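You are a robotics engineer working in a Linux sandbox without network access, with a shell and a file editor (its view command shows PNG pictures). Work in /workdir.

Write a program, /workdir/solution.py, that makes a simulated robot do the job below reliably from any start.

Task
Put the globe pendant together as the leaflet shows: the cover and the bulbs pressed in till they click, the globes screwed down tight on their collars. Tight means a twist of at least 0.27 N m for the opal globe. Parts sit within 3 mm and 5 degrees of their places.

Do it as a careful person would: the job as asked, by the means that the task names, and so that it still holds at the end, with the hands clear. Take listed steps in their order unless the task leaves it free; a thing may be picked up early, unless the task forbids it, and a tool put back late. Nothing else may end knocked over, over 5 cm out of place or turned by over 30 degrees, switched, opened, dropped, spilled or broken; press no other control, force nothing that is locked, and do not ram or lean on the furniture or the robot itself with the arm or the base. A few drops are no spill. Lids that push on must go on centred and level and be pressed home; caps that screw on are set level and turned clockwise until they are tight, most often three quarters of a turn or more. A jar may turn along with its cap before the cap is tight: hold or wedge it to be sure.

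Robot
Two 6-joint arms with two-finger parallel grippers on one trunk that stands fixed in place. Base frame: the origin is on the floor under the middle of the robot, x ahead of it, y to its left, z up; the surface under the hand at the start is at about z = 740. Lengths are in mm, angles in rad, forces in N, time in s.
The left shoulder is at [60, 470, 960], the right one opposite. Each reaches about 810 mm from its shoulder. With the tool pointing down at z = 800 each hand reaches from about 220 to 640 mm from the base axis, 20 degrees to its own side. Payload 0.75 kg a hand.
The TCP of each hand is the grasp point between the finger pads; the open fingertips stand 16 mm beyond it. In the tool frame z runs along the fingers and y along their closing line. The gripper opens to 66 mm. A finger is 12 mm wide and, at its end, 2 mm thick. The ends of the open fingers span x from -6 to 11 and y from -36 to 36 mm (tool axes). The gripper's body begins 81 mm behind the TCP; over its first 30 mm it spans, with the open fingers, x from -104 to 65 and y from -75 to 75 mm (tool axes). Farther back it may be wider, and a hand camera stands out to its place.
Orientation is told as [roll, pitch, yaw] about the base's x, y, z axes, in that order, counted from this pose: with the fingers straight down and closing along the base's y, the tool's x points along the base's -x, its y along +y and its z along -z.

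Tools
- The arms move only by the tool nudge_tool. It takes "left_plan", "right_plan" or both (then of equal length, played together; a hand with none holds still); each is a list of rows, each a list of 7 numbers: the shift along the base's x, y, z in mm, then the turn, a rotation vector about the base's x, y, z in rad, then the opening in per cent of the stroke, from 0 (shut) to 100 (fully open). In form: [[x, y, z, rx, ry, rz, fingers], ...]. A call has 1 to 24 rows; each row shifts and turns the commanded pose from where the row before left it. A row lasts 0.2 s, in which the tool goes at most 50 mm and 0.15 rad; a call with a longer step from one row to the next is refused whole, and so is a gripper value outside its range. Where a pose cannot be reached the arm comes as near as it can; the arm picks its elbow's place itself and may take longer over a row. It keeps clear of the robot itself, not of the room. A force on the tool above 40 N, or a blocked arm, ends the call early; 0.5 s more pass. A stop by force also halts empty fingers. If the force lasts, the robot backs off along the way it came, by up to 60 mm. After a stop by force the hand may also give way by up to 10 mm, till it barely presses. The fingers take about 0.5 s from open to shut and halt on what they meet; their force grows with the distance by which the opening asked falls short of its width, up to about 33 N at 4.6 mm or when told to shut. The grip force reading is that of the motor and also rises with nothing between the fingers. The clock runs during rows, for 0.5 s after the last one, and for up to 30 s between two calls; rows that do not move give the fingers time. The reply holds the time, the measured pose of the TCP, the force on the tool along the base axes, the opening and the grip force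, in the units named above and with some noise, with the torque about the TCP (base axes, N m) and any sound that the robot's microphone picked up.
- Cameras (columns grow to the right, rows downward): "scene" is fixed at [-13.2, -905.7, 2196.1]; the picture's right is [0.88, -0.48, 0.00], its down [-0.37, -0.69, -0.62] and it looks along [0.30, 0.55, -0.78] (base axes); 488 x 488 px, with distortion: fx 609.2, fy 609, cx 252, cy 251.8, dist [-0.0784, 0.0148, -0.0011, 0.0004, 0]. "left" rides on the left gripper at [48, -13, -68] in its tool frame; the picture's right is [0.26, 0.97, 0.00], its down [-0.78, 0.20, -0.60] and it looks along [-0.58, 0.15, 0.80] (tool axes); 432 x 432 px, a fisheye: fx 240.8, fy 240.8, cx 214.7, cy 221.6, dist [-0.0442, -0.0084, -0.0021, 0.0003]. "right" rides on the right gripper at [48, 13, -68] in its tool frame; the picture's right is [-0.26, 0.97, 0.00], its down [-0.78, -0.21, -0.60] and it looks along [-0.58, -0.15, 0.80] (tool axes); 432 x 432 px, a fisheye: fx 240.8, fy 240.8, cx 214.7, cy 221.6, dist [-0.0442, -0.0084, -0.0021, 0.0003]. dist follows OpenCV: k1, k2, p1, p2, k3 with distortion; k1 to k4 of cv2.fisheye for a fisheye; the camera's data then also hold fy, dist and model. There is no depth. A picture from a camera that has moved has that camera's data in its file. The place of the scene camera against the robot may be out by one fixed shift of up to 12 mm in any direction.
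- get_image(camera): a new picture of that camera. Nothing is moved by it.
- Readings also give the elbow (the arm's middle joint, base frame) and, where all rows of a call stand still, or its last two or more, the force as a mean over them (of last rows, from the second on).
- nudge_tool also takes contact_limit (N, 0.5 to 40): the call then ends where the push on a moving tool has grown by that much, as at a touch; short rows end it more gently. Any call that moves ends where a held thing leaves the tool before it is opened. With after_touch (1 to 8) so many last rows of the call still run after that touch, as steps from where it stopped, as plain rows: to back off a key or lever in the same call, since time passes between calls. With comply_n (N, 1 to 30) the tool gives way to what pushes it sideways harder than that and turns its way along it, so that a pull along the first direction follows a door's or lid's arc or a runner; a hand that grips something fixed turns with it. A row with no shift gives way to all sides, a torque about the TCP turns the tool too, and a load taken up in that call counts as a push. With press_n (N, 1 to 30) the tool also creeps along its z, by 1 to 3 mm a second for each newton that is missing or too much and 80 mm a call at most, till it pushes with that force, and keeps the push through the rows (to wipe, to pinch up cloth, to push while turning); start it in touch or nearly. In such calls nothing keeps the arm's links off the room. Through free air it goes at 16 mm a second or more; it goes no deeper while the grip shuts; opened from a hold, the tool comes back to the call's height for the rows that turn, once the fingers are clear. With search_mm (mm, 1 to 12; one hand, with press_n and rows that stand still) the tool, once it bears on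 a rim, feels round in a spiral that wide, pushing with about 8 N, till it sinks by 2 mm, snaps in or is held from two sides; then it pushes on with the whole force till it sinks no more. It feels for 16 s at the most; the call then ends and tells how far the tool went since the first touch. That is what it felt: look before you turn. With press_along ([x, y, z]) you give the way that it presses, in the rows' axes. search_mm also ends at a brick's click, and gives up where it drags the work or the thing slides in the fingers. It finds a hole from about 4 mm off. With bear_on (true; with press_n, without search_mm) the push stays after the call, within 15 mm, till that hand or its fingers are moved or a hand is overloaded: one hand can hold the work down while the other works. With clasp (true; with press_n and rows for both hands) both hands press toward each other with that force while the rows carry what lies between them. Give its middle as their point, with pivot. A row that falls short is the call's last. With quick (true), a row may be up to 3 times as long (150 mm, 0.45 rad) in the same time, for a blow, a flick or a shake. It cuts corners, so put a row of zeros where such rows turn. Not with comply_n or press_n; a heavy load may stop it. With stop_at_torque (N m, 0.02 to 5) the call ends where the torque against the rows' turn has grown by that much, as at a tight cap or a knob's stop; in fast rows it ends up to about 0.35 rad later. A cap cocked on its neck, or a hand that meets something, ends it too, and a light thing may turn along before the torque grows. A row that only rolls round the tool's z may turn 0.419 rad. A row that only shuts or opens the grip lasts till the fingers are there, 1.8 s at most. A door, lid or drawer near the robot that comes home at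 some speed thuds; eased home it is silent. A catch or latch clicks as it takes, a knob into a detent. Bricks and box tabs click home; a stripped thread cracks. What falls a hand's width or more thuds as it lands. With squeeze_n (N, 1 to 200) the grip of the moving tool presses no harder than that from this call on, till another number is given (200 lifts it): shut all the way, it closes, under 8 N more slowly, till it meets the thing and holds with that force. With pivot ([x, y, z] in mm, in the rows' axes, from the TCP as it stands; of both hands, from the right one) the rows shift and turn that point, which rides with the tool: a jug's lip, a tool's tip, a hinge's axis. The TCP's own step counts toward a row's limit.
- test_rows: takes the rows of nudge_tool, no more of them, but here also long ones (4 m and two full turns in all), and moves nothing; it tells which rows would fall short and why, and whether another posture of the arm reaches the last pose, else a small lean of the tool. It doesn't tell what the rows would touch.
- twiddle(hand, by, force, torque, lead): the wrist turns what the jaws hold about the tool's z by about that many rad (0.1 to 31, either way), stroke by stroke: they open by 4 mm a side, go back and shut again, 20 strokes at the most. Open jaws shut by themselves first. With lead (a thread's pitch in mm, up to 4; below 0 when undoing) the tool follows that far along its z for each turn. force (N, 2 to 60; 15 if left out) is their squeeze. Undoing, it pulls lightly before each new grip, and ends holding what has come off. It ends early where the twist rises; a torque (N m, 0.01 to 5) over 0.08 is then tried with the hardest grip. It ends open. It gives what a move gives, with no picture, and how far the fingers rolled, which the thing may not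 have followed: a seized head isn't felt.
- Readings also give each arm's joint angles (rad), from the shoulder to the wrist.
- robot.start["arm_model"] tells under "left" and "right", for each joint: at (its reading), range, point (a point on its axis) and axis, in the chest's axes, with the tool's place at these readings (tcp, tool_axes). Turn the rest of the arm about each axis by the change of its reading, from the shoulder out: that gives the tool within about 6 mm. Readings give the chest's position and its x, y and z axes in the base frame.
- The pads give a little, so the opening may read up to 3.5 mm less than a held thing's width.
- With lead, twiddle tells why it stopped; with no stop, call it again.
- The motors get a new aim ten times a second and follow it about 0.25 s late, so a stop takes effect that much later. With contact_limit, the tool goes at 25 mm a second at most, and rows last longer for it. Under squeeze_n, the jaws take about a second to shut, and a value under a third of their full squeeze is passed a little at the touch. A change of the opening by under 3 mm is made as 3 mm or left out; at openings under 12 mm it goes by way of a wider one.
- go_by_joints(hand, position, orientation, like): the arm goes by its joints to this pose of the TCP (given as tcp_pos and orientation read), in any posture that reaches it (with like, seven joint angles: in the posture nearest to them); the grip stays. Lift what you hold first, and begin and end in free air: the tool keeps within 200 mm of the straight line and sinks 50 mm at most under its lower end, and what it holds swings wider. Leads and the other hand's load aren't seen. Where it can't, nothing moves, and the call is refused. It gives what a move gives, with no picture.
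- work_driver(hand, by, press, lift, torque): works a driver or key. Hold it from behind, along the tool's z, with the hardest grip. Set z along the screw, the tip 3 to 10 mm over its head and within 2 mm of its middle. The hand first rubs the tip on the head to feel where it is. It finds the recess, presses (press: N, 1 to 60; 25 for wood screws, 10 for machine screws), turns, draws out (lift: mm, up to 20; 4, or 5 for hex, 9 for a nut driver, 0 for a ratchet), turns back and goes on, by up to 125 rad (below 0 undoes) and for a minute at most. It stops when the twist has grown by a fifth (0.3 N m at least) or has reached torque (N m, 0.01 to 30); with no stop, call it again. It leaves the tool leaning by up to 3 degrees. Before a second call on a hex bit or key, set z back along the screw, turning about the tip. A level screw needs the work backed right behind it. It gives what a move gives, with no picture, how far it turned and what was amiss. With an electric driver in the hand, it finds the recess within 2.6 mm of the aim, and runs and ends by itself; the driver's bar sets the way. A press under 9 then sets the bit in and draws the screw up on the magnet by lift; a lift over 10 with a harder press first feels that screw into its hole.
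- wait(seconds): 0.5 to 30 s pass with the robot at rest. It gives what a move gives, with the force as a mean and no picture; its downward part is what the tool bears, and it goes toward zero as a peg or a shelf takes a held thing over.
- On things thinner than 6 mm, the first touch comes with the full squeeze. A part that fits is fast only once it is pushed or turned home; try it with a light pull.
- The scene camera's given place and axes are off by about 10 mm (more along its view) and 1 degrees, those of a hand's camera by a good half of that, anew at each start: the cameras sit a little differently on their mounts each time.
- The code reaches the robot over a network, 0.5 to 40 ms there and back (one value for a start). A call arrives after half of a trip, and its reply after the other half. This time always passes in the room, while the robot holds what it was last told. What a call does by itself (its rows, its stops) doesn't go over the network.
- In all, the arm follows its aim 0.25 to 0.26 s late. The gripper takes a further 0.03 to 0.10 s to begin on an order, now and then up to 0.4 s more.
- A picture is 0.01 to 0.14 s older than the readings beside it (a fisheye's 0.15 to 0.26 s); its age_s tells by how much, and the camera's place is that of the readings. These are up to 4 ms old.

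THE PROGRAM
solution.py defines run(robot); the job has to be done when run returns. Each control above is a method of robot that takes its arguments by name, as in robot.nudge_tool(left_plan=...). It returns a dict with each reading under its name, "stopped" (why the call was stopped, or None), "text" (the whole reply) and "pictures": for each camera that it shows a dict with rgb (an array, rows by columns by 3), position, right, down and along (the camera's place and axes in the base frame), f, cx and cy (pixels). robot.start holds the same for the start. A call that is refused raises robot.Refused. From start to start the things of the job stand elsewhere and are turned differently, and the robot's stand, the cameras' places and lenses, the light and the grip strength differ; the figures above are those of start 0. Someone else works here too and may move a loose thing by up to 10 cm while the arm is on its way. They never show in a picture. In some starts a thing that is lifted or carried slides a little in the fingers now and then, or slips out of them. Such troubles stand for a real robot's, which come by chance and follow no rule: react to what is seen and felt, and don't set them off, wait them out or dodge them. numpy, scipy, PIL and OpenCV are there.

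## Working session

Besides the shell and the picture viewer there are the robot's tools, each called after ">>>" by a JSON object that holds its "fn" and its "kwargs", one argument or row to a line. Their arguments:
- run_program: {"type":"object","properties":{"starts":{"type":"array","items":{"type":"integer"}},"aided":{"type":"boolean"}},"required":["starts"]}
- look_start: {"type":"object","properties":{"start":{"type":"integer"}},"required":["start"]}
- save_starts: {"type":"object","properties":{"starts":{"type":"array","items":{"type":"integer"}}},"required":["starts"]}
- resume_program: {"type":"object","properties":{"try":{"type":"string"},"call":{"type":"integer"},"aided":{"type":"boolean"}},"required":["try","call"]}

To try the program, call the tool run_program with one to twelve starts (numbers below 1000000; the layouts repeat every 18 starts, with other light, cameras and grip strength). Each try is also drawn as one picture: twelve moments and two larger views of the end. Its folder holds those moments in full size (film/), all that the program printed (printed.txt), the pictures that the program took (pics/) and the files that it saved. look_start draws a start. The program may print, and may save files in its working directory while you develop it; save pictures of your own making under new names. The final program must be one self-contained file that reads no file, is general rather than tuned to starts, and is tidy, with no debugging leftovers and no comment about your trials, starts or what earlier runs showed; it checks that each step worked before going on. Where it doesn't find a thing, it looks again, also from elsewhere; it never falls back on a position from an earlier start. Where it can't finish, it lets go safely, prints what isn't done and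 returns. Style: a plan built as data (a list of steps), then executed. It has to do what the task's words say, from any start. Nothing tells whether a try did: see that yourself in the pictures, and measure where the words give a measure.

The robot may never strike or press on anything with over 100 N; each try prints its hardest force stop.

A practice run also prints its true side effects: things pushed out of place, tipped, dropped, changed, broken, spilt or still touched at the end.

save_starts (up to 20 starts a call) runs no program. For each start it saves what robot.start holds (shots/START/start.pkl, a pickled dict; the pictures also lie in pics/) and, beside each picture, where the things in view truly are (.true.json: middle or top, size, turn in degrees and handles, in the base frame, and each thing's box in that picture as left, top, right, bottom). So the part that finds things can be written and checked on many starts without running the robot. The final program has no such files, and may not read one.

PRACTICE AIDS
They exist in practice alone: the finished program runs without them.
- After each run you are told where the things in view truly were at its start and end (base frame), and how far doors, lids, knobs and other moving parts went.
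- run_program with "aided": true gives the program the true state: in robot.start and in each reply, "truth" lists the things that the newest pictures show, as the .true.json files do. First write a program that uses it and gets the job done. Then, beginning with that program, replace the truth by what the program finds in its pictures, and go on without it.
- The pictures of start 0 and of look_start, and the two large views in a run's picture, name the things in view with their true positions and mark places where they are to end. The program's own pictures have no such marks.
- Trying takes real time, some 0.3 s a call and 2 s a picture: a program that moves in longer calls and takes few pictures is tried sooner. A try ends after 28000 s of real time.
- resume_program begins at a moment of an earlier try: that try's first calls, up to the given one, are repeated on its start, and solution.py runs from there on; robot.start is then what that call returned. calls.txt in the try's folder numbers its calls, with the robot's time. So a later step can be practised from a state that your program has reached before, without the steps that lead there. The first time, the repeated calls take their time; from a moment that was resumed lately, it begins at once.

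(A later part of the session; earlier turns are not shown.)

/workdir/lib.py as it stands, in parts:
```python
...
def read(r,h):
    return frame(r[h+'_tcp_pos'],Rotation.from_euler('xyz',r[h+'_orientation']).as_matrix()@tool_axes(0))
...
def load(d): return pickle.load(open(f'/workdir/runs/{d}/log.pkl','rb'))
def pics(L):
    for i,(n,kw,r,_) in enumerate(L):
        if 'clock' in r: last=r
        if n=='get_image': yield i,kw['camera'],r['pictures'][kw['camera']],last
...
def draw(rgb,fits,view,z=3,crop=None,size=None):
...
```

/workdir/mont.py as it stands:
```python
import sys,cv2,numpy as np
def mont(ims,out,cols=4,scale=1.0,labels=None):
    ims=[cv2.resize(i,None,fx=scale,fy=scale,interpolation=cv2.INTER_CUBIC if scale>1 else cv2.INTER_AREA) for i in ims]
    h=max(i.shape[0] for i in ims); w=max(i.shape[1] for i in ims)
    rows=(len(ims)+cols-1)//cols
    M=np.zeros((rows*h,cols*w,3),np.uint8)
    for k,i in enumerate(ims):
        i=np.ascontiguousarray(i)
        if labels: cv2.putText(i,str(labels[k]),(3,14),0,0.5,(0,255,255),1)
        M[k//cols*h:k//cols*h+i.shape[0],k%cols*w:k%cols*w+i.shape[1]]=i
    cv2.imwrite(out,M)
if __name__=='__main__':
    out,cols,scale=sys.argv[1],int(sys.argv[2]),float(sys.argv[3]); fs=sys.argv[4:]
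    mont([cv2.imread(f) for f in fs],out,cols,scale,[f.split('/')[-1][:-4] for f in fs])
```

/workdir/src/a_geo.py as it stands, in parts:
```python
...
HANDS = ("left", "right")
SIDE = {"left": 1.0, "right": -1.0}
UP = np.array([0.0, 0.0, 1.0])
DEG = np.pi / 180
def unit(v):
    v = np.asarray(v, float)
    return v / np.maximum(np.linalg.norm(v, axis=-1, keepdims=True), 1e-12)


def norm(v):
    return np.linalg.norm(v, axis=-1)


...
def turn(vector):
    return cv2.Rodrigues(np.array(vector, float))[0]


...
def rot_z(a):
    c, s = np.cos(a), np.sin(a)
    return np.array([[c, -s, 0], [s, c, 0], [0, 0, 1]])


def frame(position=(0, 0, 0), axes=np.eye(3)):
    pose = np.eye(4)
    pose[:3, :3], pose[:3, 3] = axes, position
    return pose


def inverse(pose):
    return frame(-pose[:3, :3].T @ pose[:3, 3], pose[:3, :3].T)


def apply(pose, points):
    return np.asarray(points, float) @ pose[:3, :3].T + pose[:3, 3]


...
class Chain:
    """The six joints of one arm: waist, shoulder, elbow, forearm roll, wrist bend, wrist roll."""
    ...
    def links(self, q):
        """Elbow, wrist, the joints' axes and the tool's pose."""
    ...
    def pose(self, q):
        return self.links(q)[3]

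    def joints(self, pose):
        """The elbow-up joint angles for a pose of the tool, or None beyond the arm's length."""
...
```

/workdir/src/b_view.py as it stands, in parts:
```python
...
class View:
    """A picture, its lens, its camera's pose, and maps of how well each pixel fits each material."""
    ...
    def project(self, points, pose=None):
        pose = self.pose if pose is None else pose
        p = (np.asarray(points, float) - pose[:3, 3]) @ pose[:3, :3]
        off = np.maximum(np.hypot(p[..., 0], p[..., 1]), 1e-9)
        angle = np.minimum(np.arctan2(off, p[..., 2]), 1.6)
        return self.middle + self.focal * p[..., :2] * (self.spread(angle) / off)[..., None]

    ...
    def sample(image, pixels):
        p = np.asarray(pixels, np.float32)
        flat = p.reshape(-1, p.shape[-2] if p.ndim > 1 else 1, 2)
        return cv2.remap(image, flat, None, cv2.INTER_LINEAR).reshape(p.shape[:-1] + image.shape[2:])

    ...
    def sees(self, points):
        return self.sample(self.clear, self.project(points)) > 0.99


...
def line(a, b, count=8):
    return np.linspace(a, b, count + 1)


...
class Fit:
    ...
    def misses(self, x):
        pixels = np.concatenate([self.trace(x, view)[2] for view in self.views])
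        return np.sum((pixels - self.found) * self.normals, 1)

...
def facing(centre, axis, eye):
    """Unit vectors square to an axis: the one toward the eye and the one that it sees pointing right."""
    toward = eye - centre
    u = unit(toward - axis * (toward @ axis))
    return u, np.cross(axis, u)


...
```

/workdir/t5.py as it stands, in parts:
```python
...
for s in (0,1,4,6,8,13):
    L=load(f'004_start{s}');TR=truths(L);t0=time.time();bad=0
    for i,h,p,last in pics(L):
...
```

```bash
cd /workdir
cat > t8.py <<'EOF'
from lib import *
from scipy.optimize import least_squares
np.set_printoptions(precision=2,suppress=True,linewidth=200)
O=pickle.load(open('obs.pkl','rb'))
M0={'left':frame([47.7,-12.7,-67.2],turn([-0.5438,-0.4183,1.2641])),'right':frame([47.7,12.7,-67.2],turn([-0.4485,-0.5822,1.7592]))}
R={}
for s in (0,1,4,6,8,13):
  for h in HANDS:
    c=Chain([60,470*SIDE[h],960])
    V=[(c.joints(o[3]),o[5]) for o in O if o[0]==s and o[1]==h and o[5]]
    sig=np.r_[[1.5,.7,.7,2.5,2,3],[5]*3,[.5]*3,[5]*3]
    def f(x):
        r=[]
        for q,ob in V:
            T=frame(x[12:15])@c.pose(q+x[:6]*DEG)@frame(x[6:9])@M0[h]@frame(axes=turn(x[9:12]*DEG))
            for n,P,m,su,se in ob:
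                if su<0.85 or se<0.9: continue
                r+=list((unit(apply(inverse(T),P))-unit(m))[:2]*240)
        return np.r_[np.array(r)/.45,x/sig]
    z=least_squares(f,np.zeros(15),x_scale=sig,loss='soft_l1'); C=np.linalg.inv(z.jac.T@z.jac)
    R[s,h]=(z.x,C); print(s,h,z.x[:6],z.x[6:9],z.x[9:12],z.x[12:],np.sqrt(np.diag(C))[6:12])
pickle.dump((M0,R),open('cal.pkl','wb'))
# carve the finger (+y one, inner face at y=0)
g=np.stack(np.meshgrid(np.arange(-40,45,.5),np.arange(-6,55,.5),np.arange(-75,25,.5),indexing='ij'),-1)
cnt=np.zeros(g.shape[:3],np.float32)
for s in (0,4,6):
    L=load(f'004_start{s}')
    for i,h,p,last in pics(L):
        if i<50: continue
        x=R[s,h][0]; v=View(p,frame(x[6:9])@M0[h]@frame(axes=turn(x[9:12]*DEG))); w=last[h+'_width']
        if s==0 and h=='left': print(w)
        for sg in (1,-1):
            P=(g+[0,w/2,0])*[1,sg,1]
            cnt+=v.sample((v.light>-0.6)*v.clear,v.project(P))
H=cnt<6
ims=[]
for ax,(a0,b0) in ((0,(-6,-75)),(1,(-40,-75))):
    im=np.clip(H.sum(ax)*3+80*H.any(ax),0,255).astype(np.uint8); im=cv2.cvtColor(cv2.resize(im,None,fx=4,fy=4,interpolation=0),cv2.COLOR_GRAY2BGR)
    for k in range(-70,60,10):
        cv2.line(im,((k-b0)*8,0),((k-b0)*8,2000),(0,120,0));cv2.putText(im,str(k),((k-b0)*8,12),0,.45,(0,255,255))
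        cv2.line(im,(0,(k-a0)*8),(2000,(k-a0)*8),(0,120,0));cv2.putText(im,str(k),(0,(k-a0)*8),0,.45,(0,255,255))
    ims.append(im)
mont(ims,'v/a.png',2)
EOF
time python3 t8.py
```

```text
0 left [-0.12  0.19 -0.16  0.15  1.18 -0.06] [-2.9  -3.1  -7.79] [-0.66 -0.16 -0.09] [ 3.68  0.88 -1.36] [0.68 0.87 0.82 0.12 0.33 0.42]
0 right [-0.35  0.04 -0.16  1.74  1.2   3.24] [-2.88  0.51 -4.03] [ 0.22 -0.    0.06] [ 3.95 -2.75  1.04] [1.16 1.12 2.41 0.22 0.33 0.42]
1 left [-1.04  0.33  0.29  3.59  0.25  0.72] [0.09 4.37 3.83] [-0.27 -0.18 -0.14] [ 3.51 -2.18 -0.73] [0.78 0.89 1.2  0.15 0.34 0.43]
1 right [ 0.02 -0.44 -0.17  0.15  1.59 -2.98] [-0.98  5.47 -3.06] [0.38 0.23 0.04] [ 2.43 -0.45 -3.84] [0.94 0.9  0.88 0.17 0.34 0.43]
4 left [ 0.26  0.49  0.21 -0.88  0.58 -0.69] [ 2.1  -5.73 -0.21] [-0.06 -0.02 -0.  ] [5.85 1.06 0.86] [0.53 0.7  0.93 0.11 0.31 0.4 ]
4 right [-0.27  0.11 -0.49  0.76 -0.28  0.93] [-1.86  3.71  5.62] [0.26 0.07 0.05] [-4.85 -0.05 -1.55] [0.66 0.91 0.9  0.12 0.32 0.41]
6 left [-0.56  0.14 -0.68  1.75 -0.8  -1.65] [ 2.18  6.83 -1.83] [ 0.57 -0.47 -0.49] [-7.46  0.01 -4.72] [0.63 1.07 1.11 0.14 0.49 0.65]
6 right [-0.25 -0.01 -0.35  1.37 -0.08  3.07] [  2.13   2.52 -10.76] [-0.46  0.46  0.39] [-0.99 -2.46 -2.11] [1.02 0.99 0.88 0.17 0.46 0.59]
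8 left [ 1.36 -0.58  0.14 -4.2   0.85  0.53] [-4.    0.97  8.64] [-0.03 -0.69 -0.34] [ 2.55  2.01 -4.4 ] [0.76 0.95 0.76 0.15 0.45 0.59]
8 right [-0.1   0.13 -0.14 -0.05 -1.57 -1.16] [ 3.54 -5.91 -2.25] [-0.35 -0.12 -0.08] [-7.8   2.74 -3.44] [0.82 0.96 1.1  0.19 0.33 0.42]
13 left [-0.06  0.31 -0.37  0.15  1.8   5.32] [-2.77 -4.77 -4.4 ] [-0.12  0.17  0.29] [ 4.53  0.51 -2.66] [0.53 0.82 0.96 0.09 0.36 0.48]
13 right [-0.3   0.2   0.31  0.85 -2.25  1.04] [-1.95  2.1  -2.15] [-0.05  0.26  0.2 ] [-5.84 -0.08  0.53] [0.85 1.18 1.35 0.15 0.36 0.46]
66.0
53.0
40.0
26.0
13.0
0.0
real	0m20.725s
user	0m18.094s
sys	0m3.406s
```

View /workdir/v/a.png

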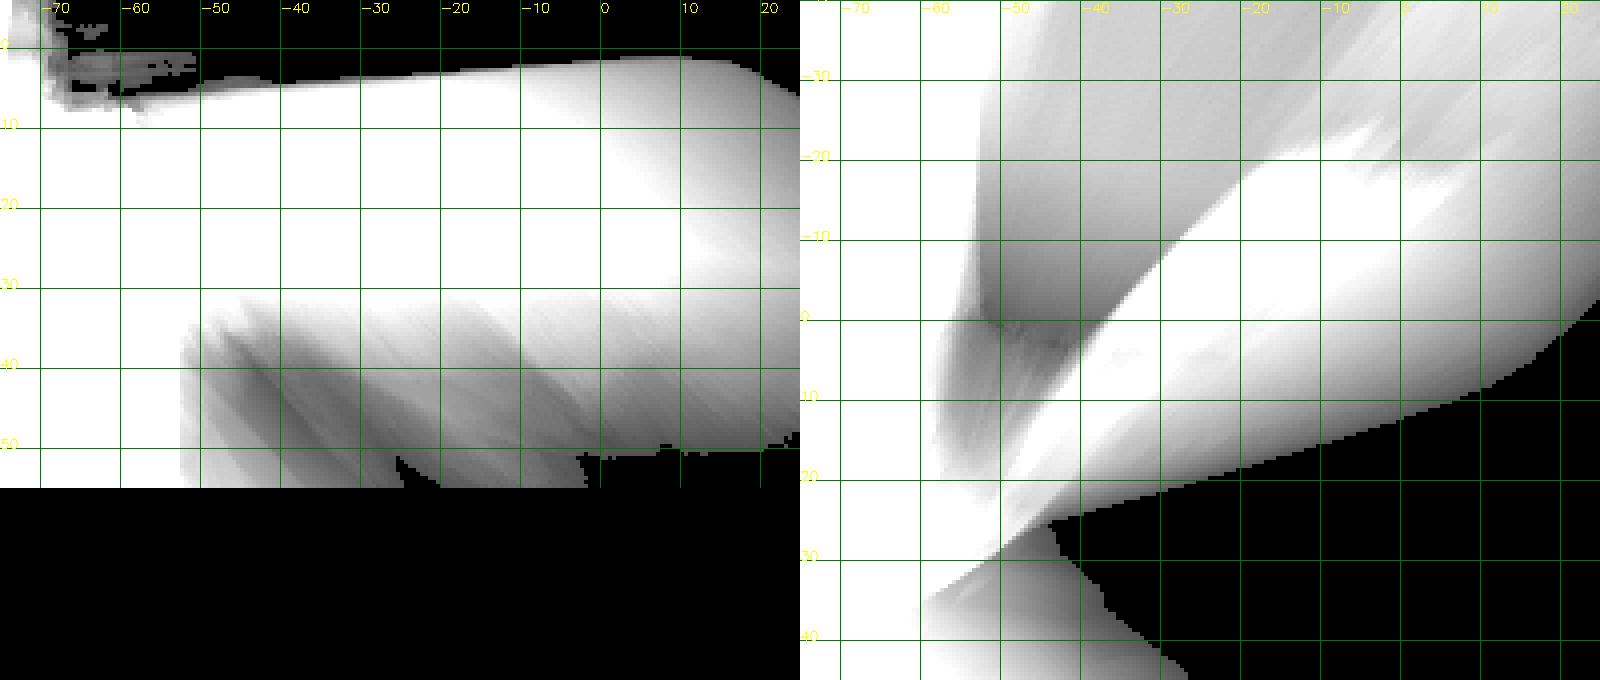

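```bash
cd /workdir && cat > t9.py <<'EOF'
from lib import *
from scipy.optimize import least_squares
np.set_printoptions(precision=2,suppress=True,linewidth=200)
M0,R=pickle.load(open('cal.pkl','rb'))
keys=list(R);VS=[]
for s in (0,1,4,6,8,13):
    L=load(f'004_start{s}')
    for i,h,p,last in pics(L):
        if i<50 or last[h+'_width']<5: continue
        x=R[s,h][0]; v=View(p,np.eye(4)); v.w=last[h+'_width']; v.k=keys.index((s,h)); v.h=h; v.rgb=p['rgb']; VS.append(v)
mount=lambda h,x: frame(x[:3])@M0[h]@frame(axes=turn(x[3:6]*DEG))
v=VS[0]; Mi=inverse(mount('left',R[0,'left'][0][6:12]))
G=[]
for a,b in (((302,184),(150,146)),((295,202),(150,168)),((317,372),(73,345))):
    z=least_squares(lambda P:np.r_[v.project(apply(Mi,P+[0,33,0]))-a,v.project(apply(Mi,(P+[0,33,0])*[1,-1,1]))-b],[0,0,0.]);print(z.x,z.fun);G.append(z.x)
def lineerr(P):
    u=v.project(apply(Mi,(P+[0,33,0])*[1,-1,1]))-(150,146); d=unit(np.array([20-150,174-146]))
    return np.r_[v.project(apply(Mi,P+[0,33,0]))-(385,243),u[0]*d[1]-u[1]*d[0]]
z=least_squares(lineerr,[15,15,-20.]);print(z.x);G.append(z.x)
def fingers(g,Mi,w,ey):
    A,B,C,D,A2,E=g.reshape(-1,3);out=[]
    for sg in (1,-1):
        segs=[(A,D,16,.06)]
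        if sg*ey<w/2-10: segs+=[(C,B,24,.04),(B,A2,5,.2)]
        elif sg*ey>w/2+12: segs+=[(E,A2,16,.1)]
        for a,b,n,m in segs:
            c=(line(a+(b-a)*m,b+(b-a)*(1/n-m),n)+[0,w/2,0])*[1,sg,1]
            c=(line(a+(b-a)*m,b-(b-a)*m,n)+[0,w/2,0])*[1,sg,1]
            out.append((apply(Mi,c[::-sg]),'dark'))
    return out
g=np.r_[G[0],G[1],G[1]+(G[2]-G[1])*.9,G[3],G[0]-[0,1,0],20,4,-30]
ms=[R[k][0][6:12].copy() for k in keys]
for k in range(len(keys)):
    f=Fit([v for v in VS if v.k==k and v.w>30],lambda x,v:fingers(g,inverse(mount(v.h,x)),v.w,M0[v.h][1,3]+ms[v.k][1]),ms[k],[3,3,3,.1,.1,.1],(12,8,4,3)); ms[k]=f.x
ey=[M0[k[1]][1,3]+m[1] for k,m in zip(keys,ms)]
shape=lambda x,v:fingers(x[:18],inverse(mount(v.h,x[18+6*v.k:24+6*v.k])),v.w,ey[v.k])
f=Fit(VS,shape,np.r_[g,np.ravel(ms)],np.r_[[2]*18,[1,1,1,.3,.3,.3]*12],(5,3,2,1.5))
print(f.support,f.miss[f.hits].std())
W=[np.linalg.cholesky(np.linalg.inv(R[k][1][6:12,6:12])).T for k in keys]
x0=f.x.copy()
def full(x):
    return np.r_[f.misses(x)[f.hits]/.6,(x[:18]-x0[:18])/3,(x[[2,5,14]]-15.7)/.3,np.ravel([W[k]@(x[18+6*k:24+6*k]-R[keys[k]][0][6:12]) for k in range(12)])]
z=least_squares(full,f.x,max_nfev=6); f.x=z.x; print(z.x[:18].reshape(-1,3),f.misses(z.x)[f.hits].std())
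for k in range(12): print(keys[k],z.x[18+6*k:24+6*k],z.x[18+6*k:24+6*k]-R[keys[k]][0][6:12])
pickle.dump({keys[k]:z.x[18+6*k:24+6*k] for k in range(12)},open('mounts.pkl','wb'))
mont([draw(VS[k].rgb,[f],VS[k],2,size=800) for k in (0,7)],'v/a.png',2)
EOF
time python3 t9.py
```

```text
[ 8.82  0.25 14.58] [-0.03  0.1   0.02 -0.09]
[ 2.19 -2.23  8.53] [-0.07  0.26  0.05 -0.24]
[-26.42   8.15 -54.66] [-0.07 -0.49 -0.14  0.38]
[ 15.48  19.65 -26.8 ]
0.9942817932296432 0.16777016700937766
[[  8.1    1.5   15.72]
 [ -1.47  -0.07  14.83]
 [-25.53   6.73 -52.36]
 [ 15.92  18.61 -23.14]
 [  9.11   0.11  15.22]
 [ 19.81   5.3  -29.89]] 0.16691263898701367
(0, 'left') [-3.39 -3.44 -7.54 -0.66 -0.16  0.03] [-0.5  -0.34  0.25 -0.    0.    0.12]
(0, 'right') [-2.02  0.41 -5.91  0.17 -0.14  0.29] [ 0.86 -0.11 -1.88 -0.05 -0.13  0.23]
(1, 'left') [ 0.08  3.66  6.96 -0.36  0.05 -0.32] [-0.01 -0.71  3.13 -0.09  0.23 -0.18]
(1, 'right') [-0.46  6.22 -3.19  0.21  0.08  0.05] [ 0.51  0.74 -0.13 -0.17 -0.15  0.01]
(4, 'left') [ 1.43 -4.8   1.43  0.1  -0.01 -0.24] [-0.67  0.93  1.64  0.16  0.01 -0.24]
(4, 'right') [-1.82  3.84  6.07  0.26  0.07 -0.11] [ 0.04  0.13  0.45 -0.    0.   -0.16]
(6, 'left') [ 3.2   4.99  0.41  0.28 -0.29 -0.25] [ 1.02 -1.84  2.23 -0.29  0.18  0.25]
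(6, 'right') [ 2.47  1.52 -9.52 -0.48  0.73  0.19] [ 0.34 -1.01  1.25 -0.02  0.26 -0.21]
(8, 'left') [-4.27 -0.01  9.19 -0.06 -0.52 -0.29] [-0.27 -0.98  0.55 -0.02  0.17  0.05]
(8, 'right') [ 2.26 -5.48  1.11 -0.18 -0.46  0.23] [-1.27  0.44  3.35  0.18 -0.33  0.31]
(13, 'left') [-2.92 -4.57 -3.87 -0.13  0.21  0.15] [-0.15  0.2   0.53 -0.    0.04 -0.14]
(13, 'right') [-1.32  1.92  0.71 -0.14  0.19  0.25] [ 0.64 -0.19  2.86 -0.08 -0.08  0.05]
real	0m12.461s
user	0m13.076s
sys	0m0.588s
```

View /workdir/v/a.png

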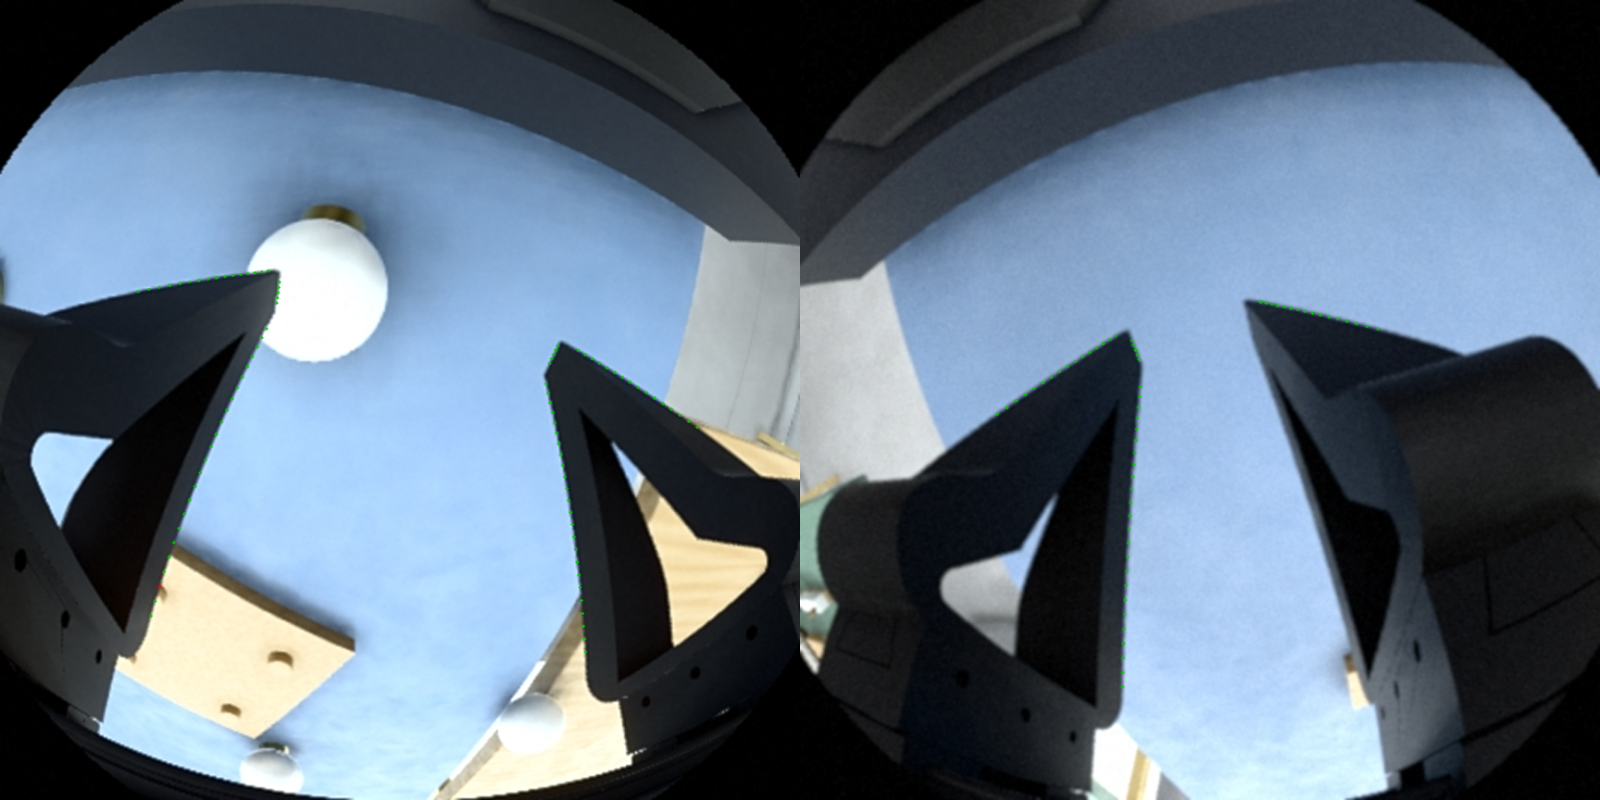

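```bash
cd /workdir && cat > t10.py <<'EOF'
from lib import *
np.set_printoptions(precision=2,suppress=True,linewidth=200)
M0,R=pickle.load(open('cal.pkl','rb'))
def true_cam(s,h,last):
    x=R[s,h][0];c=Chain([60,470*SIDE[h],960]);q=c.joints(read(last,h))
    return frame(x[12:15])@c.pose(q+x[:6]*DEG)@frame(x[6:9])@M0[h]@frame(axes=turn(x[9:12]*DEG))
def mk(s,h,p,last):
    v=View(p,true_cam(s,h,last)); v.clear*=cv2.dilate(cv2.morphologyEx((v.light<-0.8).astype(np.uint8),cv2.MORPH_OPEN,np.ones((13,13),np.uint8)),np.ones((9,9),np.uint8))==0
    v.rgb=p['rgb']; return v
def flanks(c,r,z0,z1,eye,m,n=6):
    u,v=facing(c,UP,eye); a=np.arccos(r/norm((eye-c)[:2]))
    R_,L_=c+r*(np.cos(a)*u+np.sin(a)*v),c+r*(np.cos(a)*u-np.sin(a)*v)
    return [(line(R_+z0*UP,R_+z1*UP,n),m),(line(L_+z1*UP,L_+z0*UP,n),m)]
def rect(c,a,b,m,n=(8,6),cut=.1):
    P=c+np.array([[a,-b,0],[a,b,0],[-a,b,0],[-a,-b,0],[a,-b,0]])
    return [(line(p+(q-p)*cut,q,n[(k+1)%2]),m) for k,(p,q) in enumerate(zip(P,P[1:]))]
names='plate xi xo hi ho rs hs rc hc sl sw bl bw bh'.split()
def canopy(d,eye):
    plate,xi,xo,hi,ho,rs,hs,rc,hc,sl,sw,bl,bw,bh=d
    out=rect(UP*plate,190,50,'shine',(40,10),.03)+rect(UP*bh,bl,bw,'white')
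    for x,h in((-xo,ho),(-xi,hi),(xi,hi),(xo,ho)):
        c=np.array([x,0,h]);u,v=facing(c,UP,eye)
        out+=flanks(c,rs,-hs+4,-2,eye,'white')+flanks(c,rc,-hs-hc+2,-hs,eye,'brass')+rect(c,sl,sw,'dark',(5,2),.2)
        out+=[(arc(c,u,v,rs-.7,2.2,4.2,8),'white'),(arc(c-UP*hs,u,v,rs,-1,1,8),'white'),(arc(c-UP*hs,u,v,rc,-1,1,8),'shine')]
    return out
if __name__=='__main__':
  VS=[]
  C=frame([577,-59,740],rot_z(-80*DEG))
  for i,h,p,last in pics(load('003_start4')):
    if i in (8,10,12,14,16,2): v=mk(4,h,p,last); v.pose=inverse(C)@v.pose; v.k=len(VS); VS.append(v)
  for i,h,p,last in pics(load('004_start4')):
    v=mk(4,h,p,last); v.pose=inverse(C)@v.pose
    if norm(v.eye)<380 and v.sees([[0,0,0],[150,0,90],[-150,0,90]]).sum()>1: v.k=len(VS); VS.append(v)
  d=np.array([12,52,148,127,97,10.2,18,14,22,7,3,17,12,26])
  def shape(d,x,v):
    T=frame(x[:3],turn(x[3:]*DEG)); return [(apply(T,c),m) for c,m in canopy(d,apply(inverse(T),v.eye))]
  f=Fit(VS,lambda x,v:shape(x[:14],x[14+6*v.k:20+6*v.k],v),np.r_[d,np.zeros(6*len(VS))],np.r_[[5]*3,.1,[5]*10,[1,1,1,.2,.2,.2]*len(VS)],(10,8,6,4,3,2,2,1.5))
  print(len(VS),dict(zip(names,f.x[:14].round(2).tolist())),f.support,f.miss[f.hits].std());print(f.x[14:].reshape(-1,6))
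  mont([draw(v.rgb,[f],v,4,crop=5,size=850) for v in VS[1:5]],'v/a.png',2)
EOF
time python3 t10.py
```

```text
Traceback (most recent call last):
  File "/workdir/t10.py", line 29, in <module>
    for i,h,p,last in pics(load('003_start4')):
                      ~~~~^^^^^^^^^^^^^^^^^^^^
  File "/workdir/lib.py", line 13, in pics
    for i,(n,kw,r,_) in enumerate(L):
          ^^^^^^^^^^
ValueError: too many values to unpack (expected 4)

real	0m0.338s
user	0m0.478s
sys	0m0.048s
```

View /workdir/v/a.png

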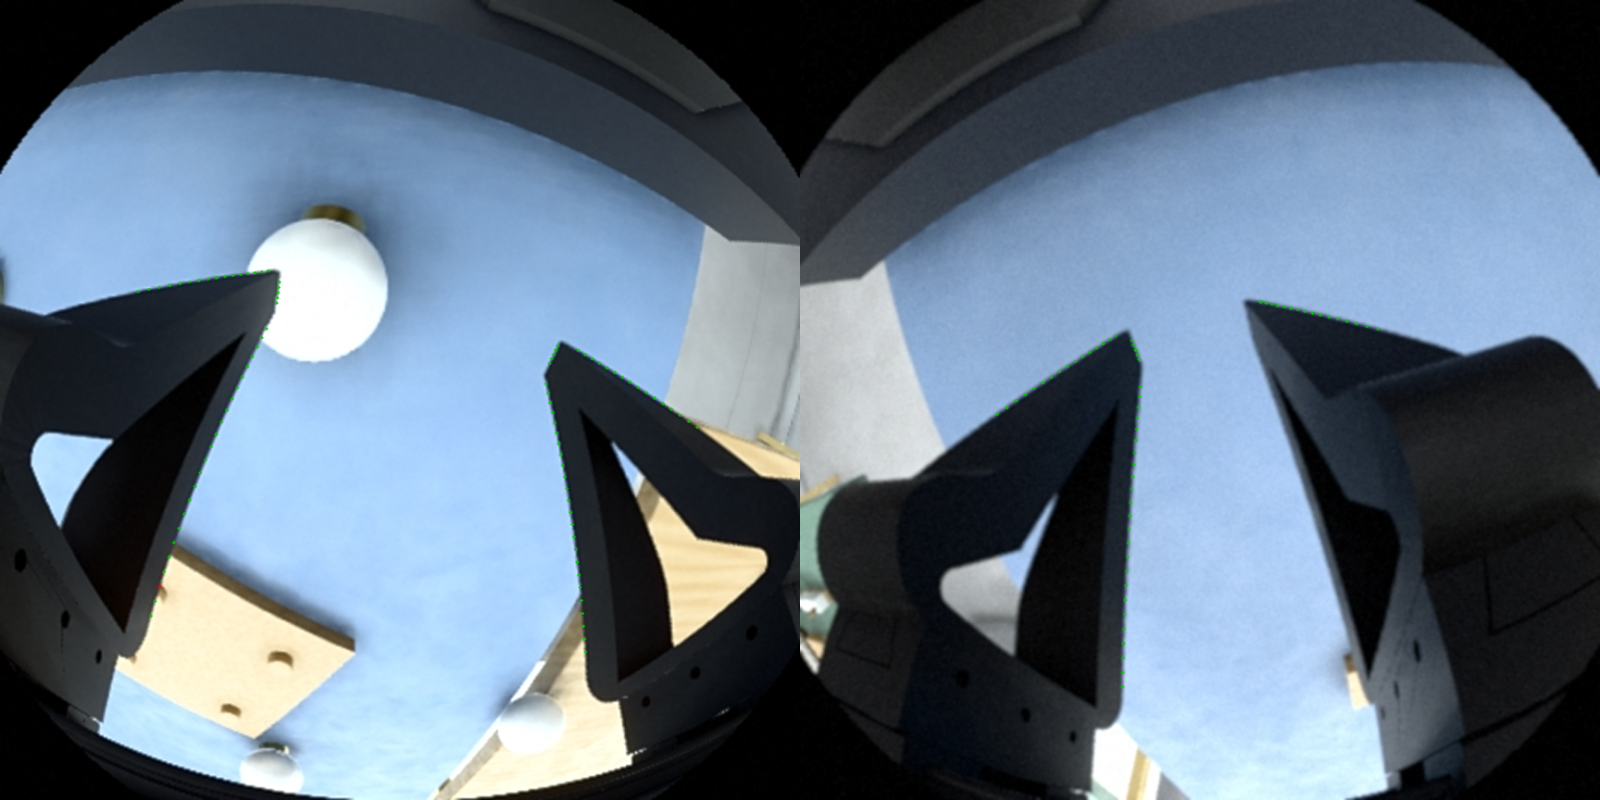

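```bash
cd /workdir
python3 -c "
import pickle
L=pickle.load(open('runs/003_start4/log.pkl','rb'))
N=[('start',{},{},0)]+[('nudge_tool',{},e[4],0) if e[0]=='move' else ('get_image',{'camera':e[1]},e[2],0) for e in L]
pickle.dump(N,open('runs/003_start4/log.pkl','wb'))"; sed -i 's/size=850/size=700/' t10.py; python3 t10.py
```

```text
8 {'plate': 15.2, 'xi': 60.29, 'xo': 150.34, 'hi': 127.02, 'ho': 92.16, 'rs': 10.19, 'hs': 17.22, 'rc': 14.33, 'hc': 22.09, 'sl': 6.43, 'sw': 2.83, 'bl': 18.62, 'bw': 13.61, 'bh': 29.04} 0.7505434782608695 0.3405410227271474
[[-0.52 -0.82  0.21  0.06 -0.29  0.16]
 [-0.53 -0.83 -0.03  0.   -0.24  0.23]
 [-0.43 -0.05 -0.06  0.02 -0.1   0.14]
 [-1.22 -1.48  0.25  0.   -0.3   0.1 ]
 [-0.97 -0.95  0.47 -0.13 -0.15  0.22]
 [-0.49 -0.64  0.86 -0.06 -0.23  0.02]
 [-0.49  0.76  0.56  0.06 -0.27  0.12]
 [-0.52  0.06 -0.35  0.06 -0.17  0.12]]
```

View /workdir/v/a.png

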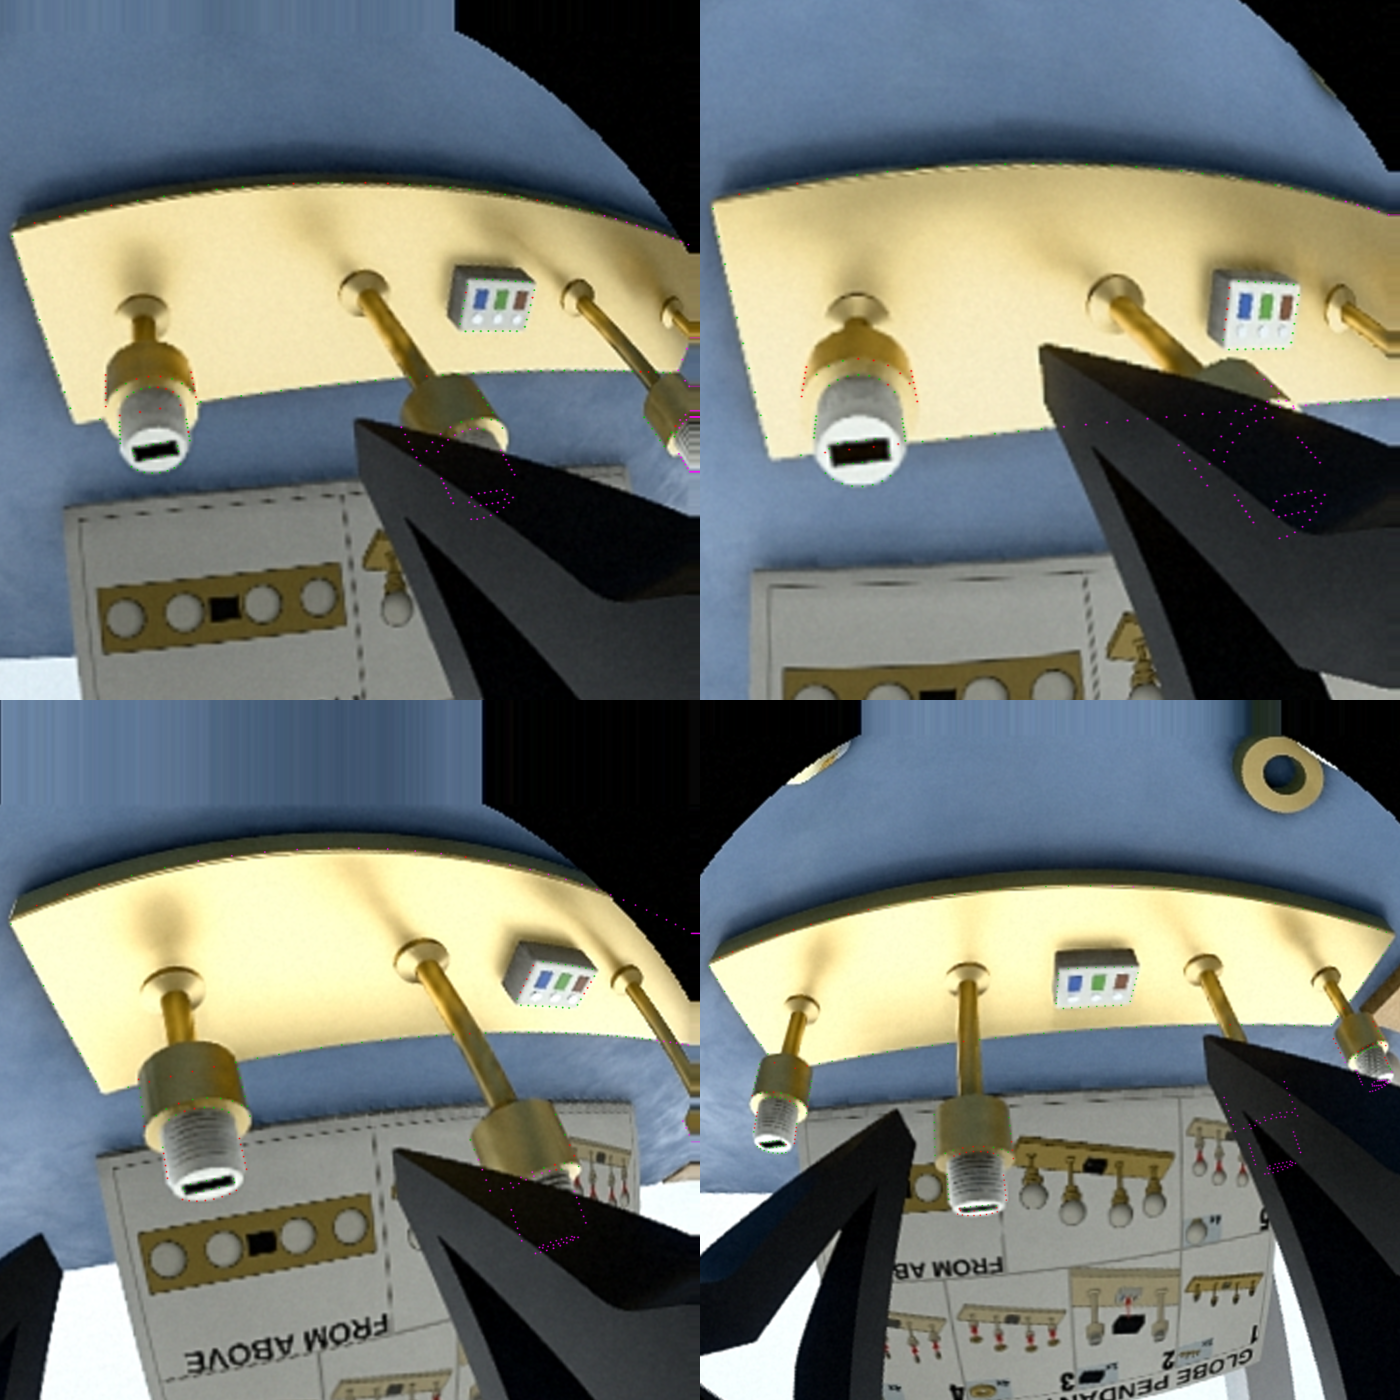

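```bash
cd /workdir
cat > t11.py <<'EOF'
from lib import *
np.set_printoptions(precision=2,suppress=True,linewidth=200)
for s in (0,1,4,6):
  L=load(f'004_start{s}');E=pickle.load(open(f'runs/004_start{s}/events.pkl','rb'))
  for h in HANDS:
    c=Chain([60,470*SIDE[h],960]);D=[]
    for i,cmd in E:
        r=L[i][2];T=read(r,h);q=c.joints(T);qc=c.joints(cmd[h])
        e,w,A,_=c.links(q);P=np.array([c.shoulder,c.shoulder,e,w,w,w])
        tau=np.sum(A*(np.cross((T[:3,3]-P)/1000,r[h+'_force'])+r[h+'_moment']),1)
        if 69<=i<=117: D.append((q,(q-qc)*1000,tau))
    q,e,tau=map(np.array,zip(*D));dq=np.diff(q,axis=0)*1000
    k=[];sd=[];up=[];dn=[];we=[]
    for j in range(6):
        p=np.polyfit(e[:,j],tau[:,j],1);k.append(p[0]*1000);sd.append(np.std(tau[:,j]-np.polyval(p,e[:,j])))
        a,b=dq[:,j]>1.4,dq[:,j]<-1.4
        up.append(tau[1:,j][a].mean() if a.any() else 0);dn.append(tau[1:,j][b].mean() if b.any() else 0);we.append((e[1:,j][b].mean()-e[1:,j][a].mean())/2 if a.any() and b.any() else 0)
    print(s,h,'K',np.array(k).round(),'sd',np.array(sd),'\n    tau up',np.array(up),'dn',np.array(dn),'halfband',np.array(we).round(1))
c=Chain([60,-470,960])
print(np.array([L[i][2]['right_joint angles'] for i in range(70,86)])*1000)
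EOF
python3 t11.py
```

```text
0 left K [  33.   -6.  235.   62. -260.    2.] sd [0.24 0.83 0.91 0.11 0.95 0.02] 
    tau up [-0.05 -0.13 -2.28  0.    1.27 -0.02] dn [ 0.23 -0.25  2.28 -0.03 -0.99 -0.  ] halfband [ 2.4 11.   7.6  0.   2.8  2.9]
0 right K [  14.   -1.  220.   -5. -272.    2.] sd [0.21 0.76 0.69 0.09 0.81 0.02] 
    tau up [-0.14  0.49 -2.31 -0.05  0.32 -0.01] dn [ 0.11  0.5   2.15 -0.07 -1.53  0.02] halfband [ 1.9 14.2  8.7 -0.8  2.4  1.9]
1 left K [   5.   -3.  243.  -23. -195.    3.] sd [0.29 0.72 0.91 0.13 0.85 0.02] 
    tau up [-0.01  0.31 -1.83  0.    1.1   0.  ] dn [-0.03  0.06  2.07  0.15 -0.54  0.02] halfband [ 2.9 12.8  6.9  0.   3.6  2.8]
1 right K [ 42.  -7. 258.  -6. -64.   4.] sd [0.25 0.69 1.29 0.11 1.27 0.02] 
    tau up [-0.05  0.75 -2.74  0.04  0.11 -0.01] dn [ 0.05  0.31  2.29 -0.   -1.35  0.01] halfband [ 2.1 11.7  6.  -0.6  2.   2.7]
4 left K [  21.   10.  268.   27. -169.    5.] sd [0.23 0.67 0.84 0.1  1.08 0.02] 
    tau up [-0.01  0.19 -1.6   0.    0.74 -0.02] dn [ 0.11  0.1   1.99  0.01 -0.71  0.01] halfband [ 2.8 13.6  5.2  0.   2.2  2.2]
4 right K [  28.   -6.  209.    7. -220.    3.] sd [0.19 0.72 0.78 0.09 0.97 0.02] 
    tau up [-0.03  0.76 -2.52 -0.02  0.41 -0.01] dn [ 0.1  -0.    2.32  0.07 -1.34  0.02] halfband [ 2.3 14.6  9.5 -0.7  3.2  1.8]
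6 left K [  35.   -9.  270.   16. -202.    5.] sd [0.26 0.79 0.81 0.11 1.01 0.02] 
    tau up [-0.    0.56 -2.33  0.04  1.28 -0.03] dn [ 0.16 -0.08  2.47  0.08 -0.95  0.01] halfband [ 2.7 12.3  7.8 -1.1  4.2  2.3]
6 right K [  28.   -4.  257.  -14. -166.    4.] sd [0.22 0.66 0.79 0.11 0.95 0.02] 
    tau up [-0.16  0.75 -2.14  0.07  0.32 -0.01] dn [ 0.18  0.31  1.79 -0.02 -1.45  0.02] halfband [ 3.9 13.4  6.  -0.8  2.9  2.2]
[[ 689.  426.    0. 1414.   12. 1309.   89.]
 [ 689.  431.    0. 1405.   12. 1309.   87.]
 [ 688.  435.    0. 1400.   12. 1311.   86.]
 [ 684.  438.    0. 1395.   12. 1314.   84.]
 [ 682.  442.    0. 1389.   12. 1316.   82.]
 [ 682.  447.    0. 1379.   12. 1319.   80.]
 [ 681.  449.    0. 1377.   12. 1319.   80.]
 [ 681.  449.    0. 1377.   12. 1319.   80.]
 [ 681.  449.    0. 1384.   12. 1319.   80.]
 [ 682.  449.    0. 1389.   12. 1316.   84.]
 [ 682.  449.    0. 1396.   12. 1314.   84.]
 [ 684.  447.    0. 1403.   12. 1312.   86.]
 [ 688.  447.    0. 1410.   12. 1309.   87.]
 [ 688.  445.    0. 1414.   12. 1309.   89.]
 [ 691.  440.    0. 1422.   12. 1304.   91.]
 [ 693.  438.    0. 1424.   12. 1304.   94.]]
```

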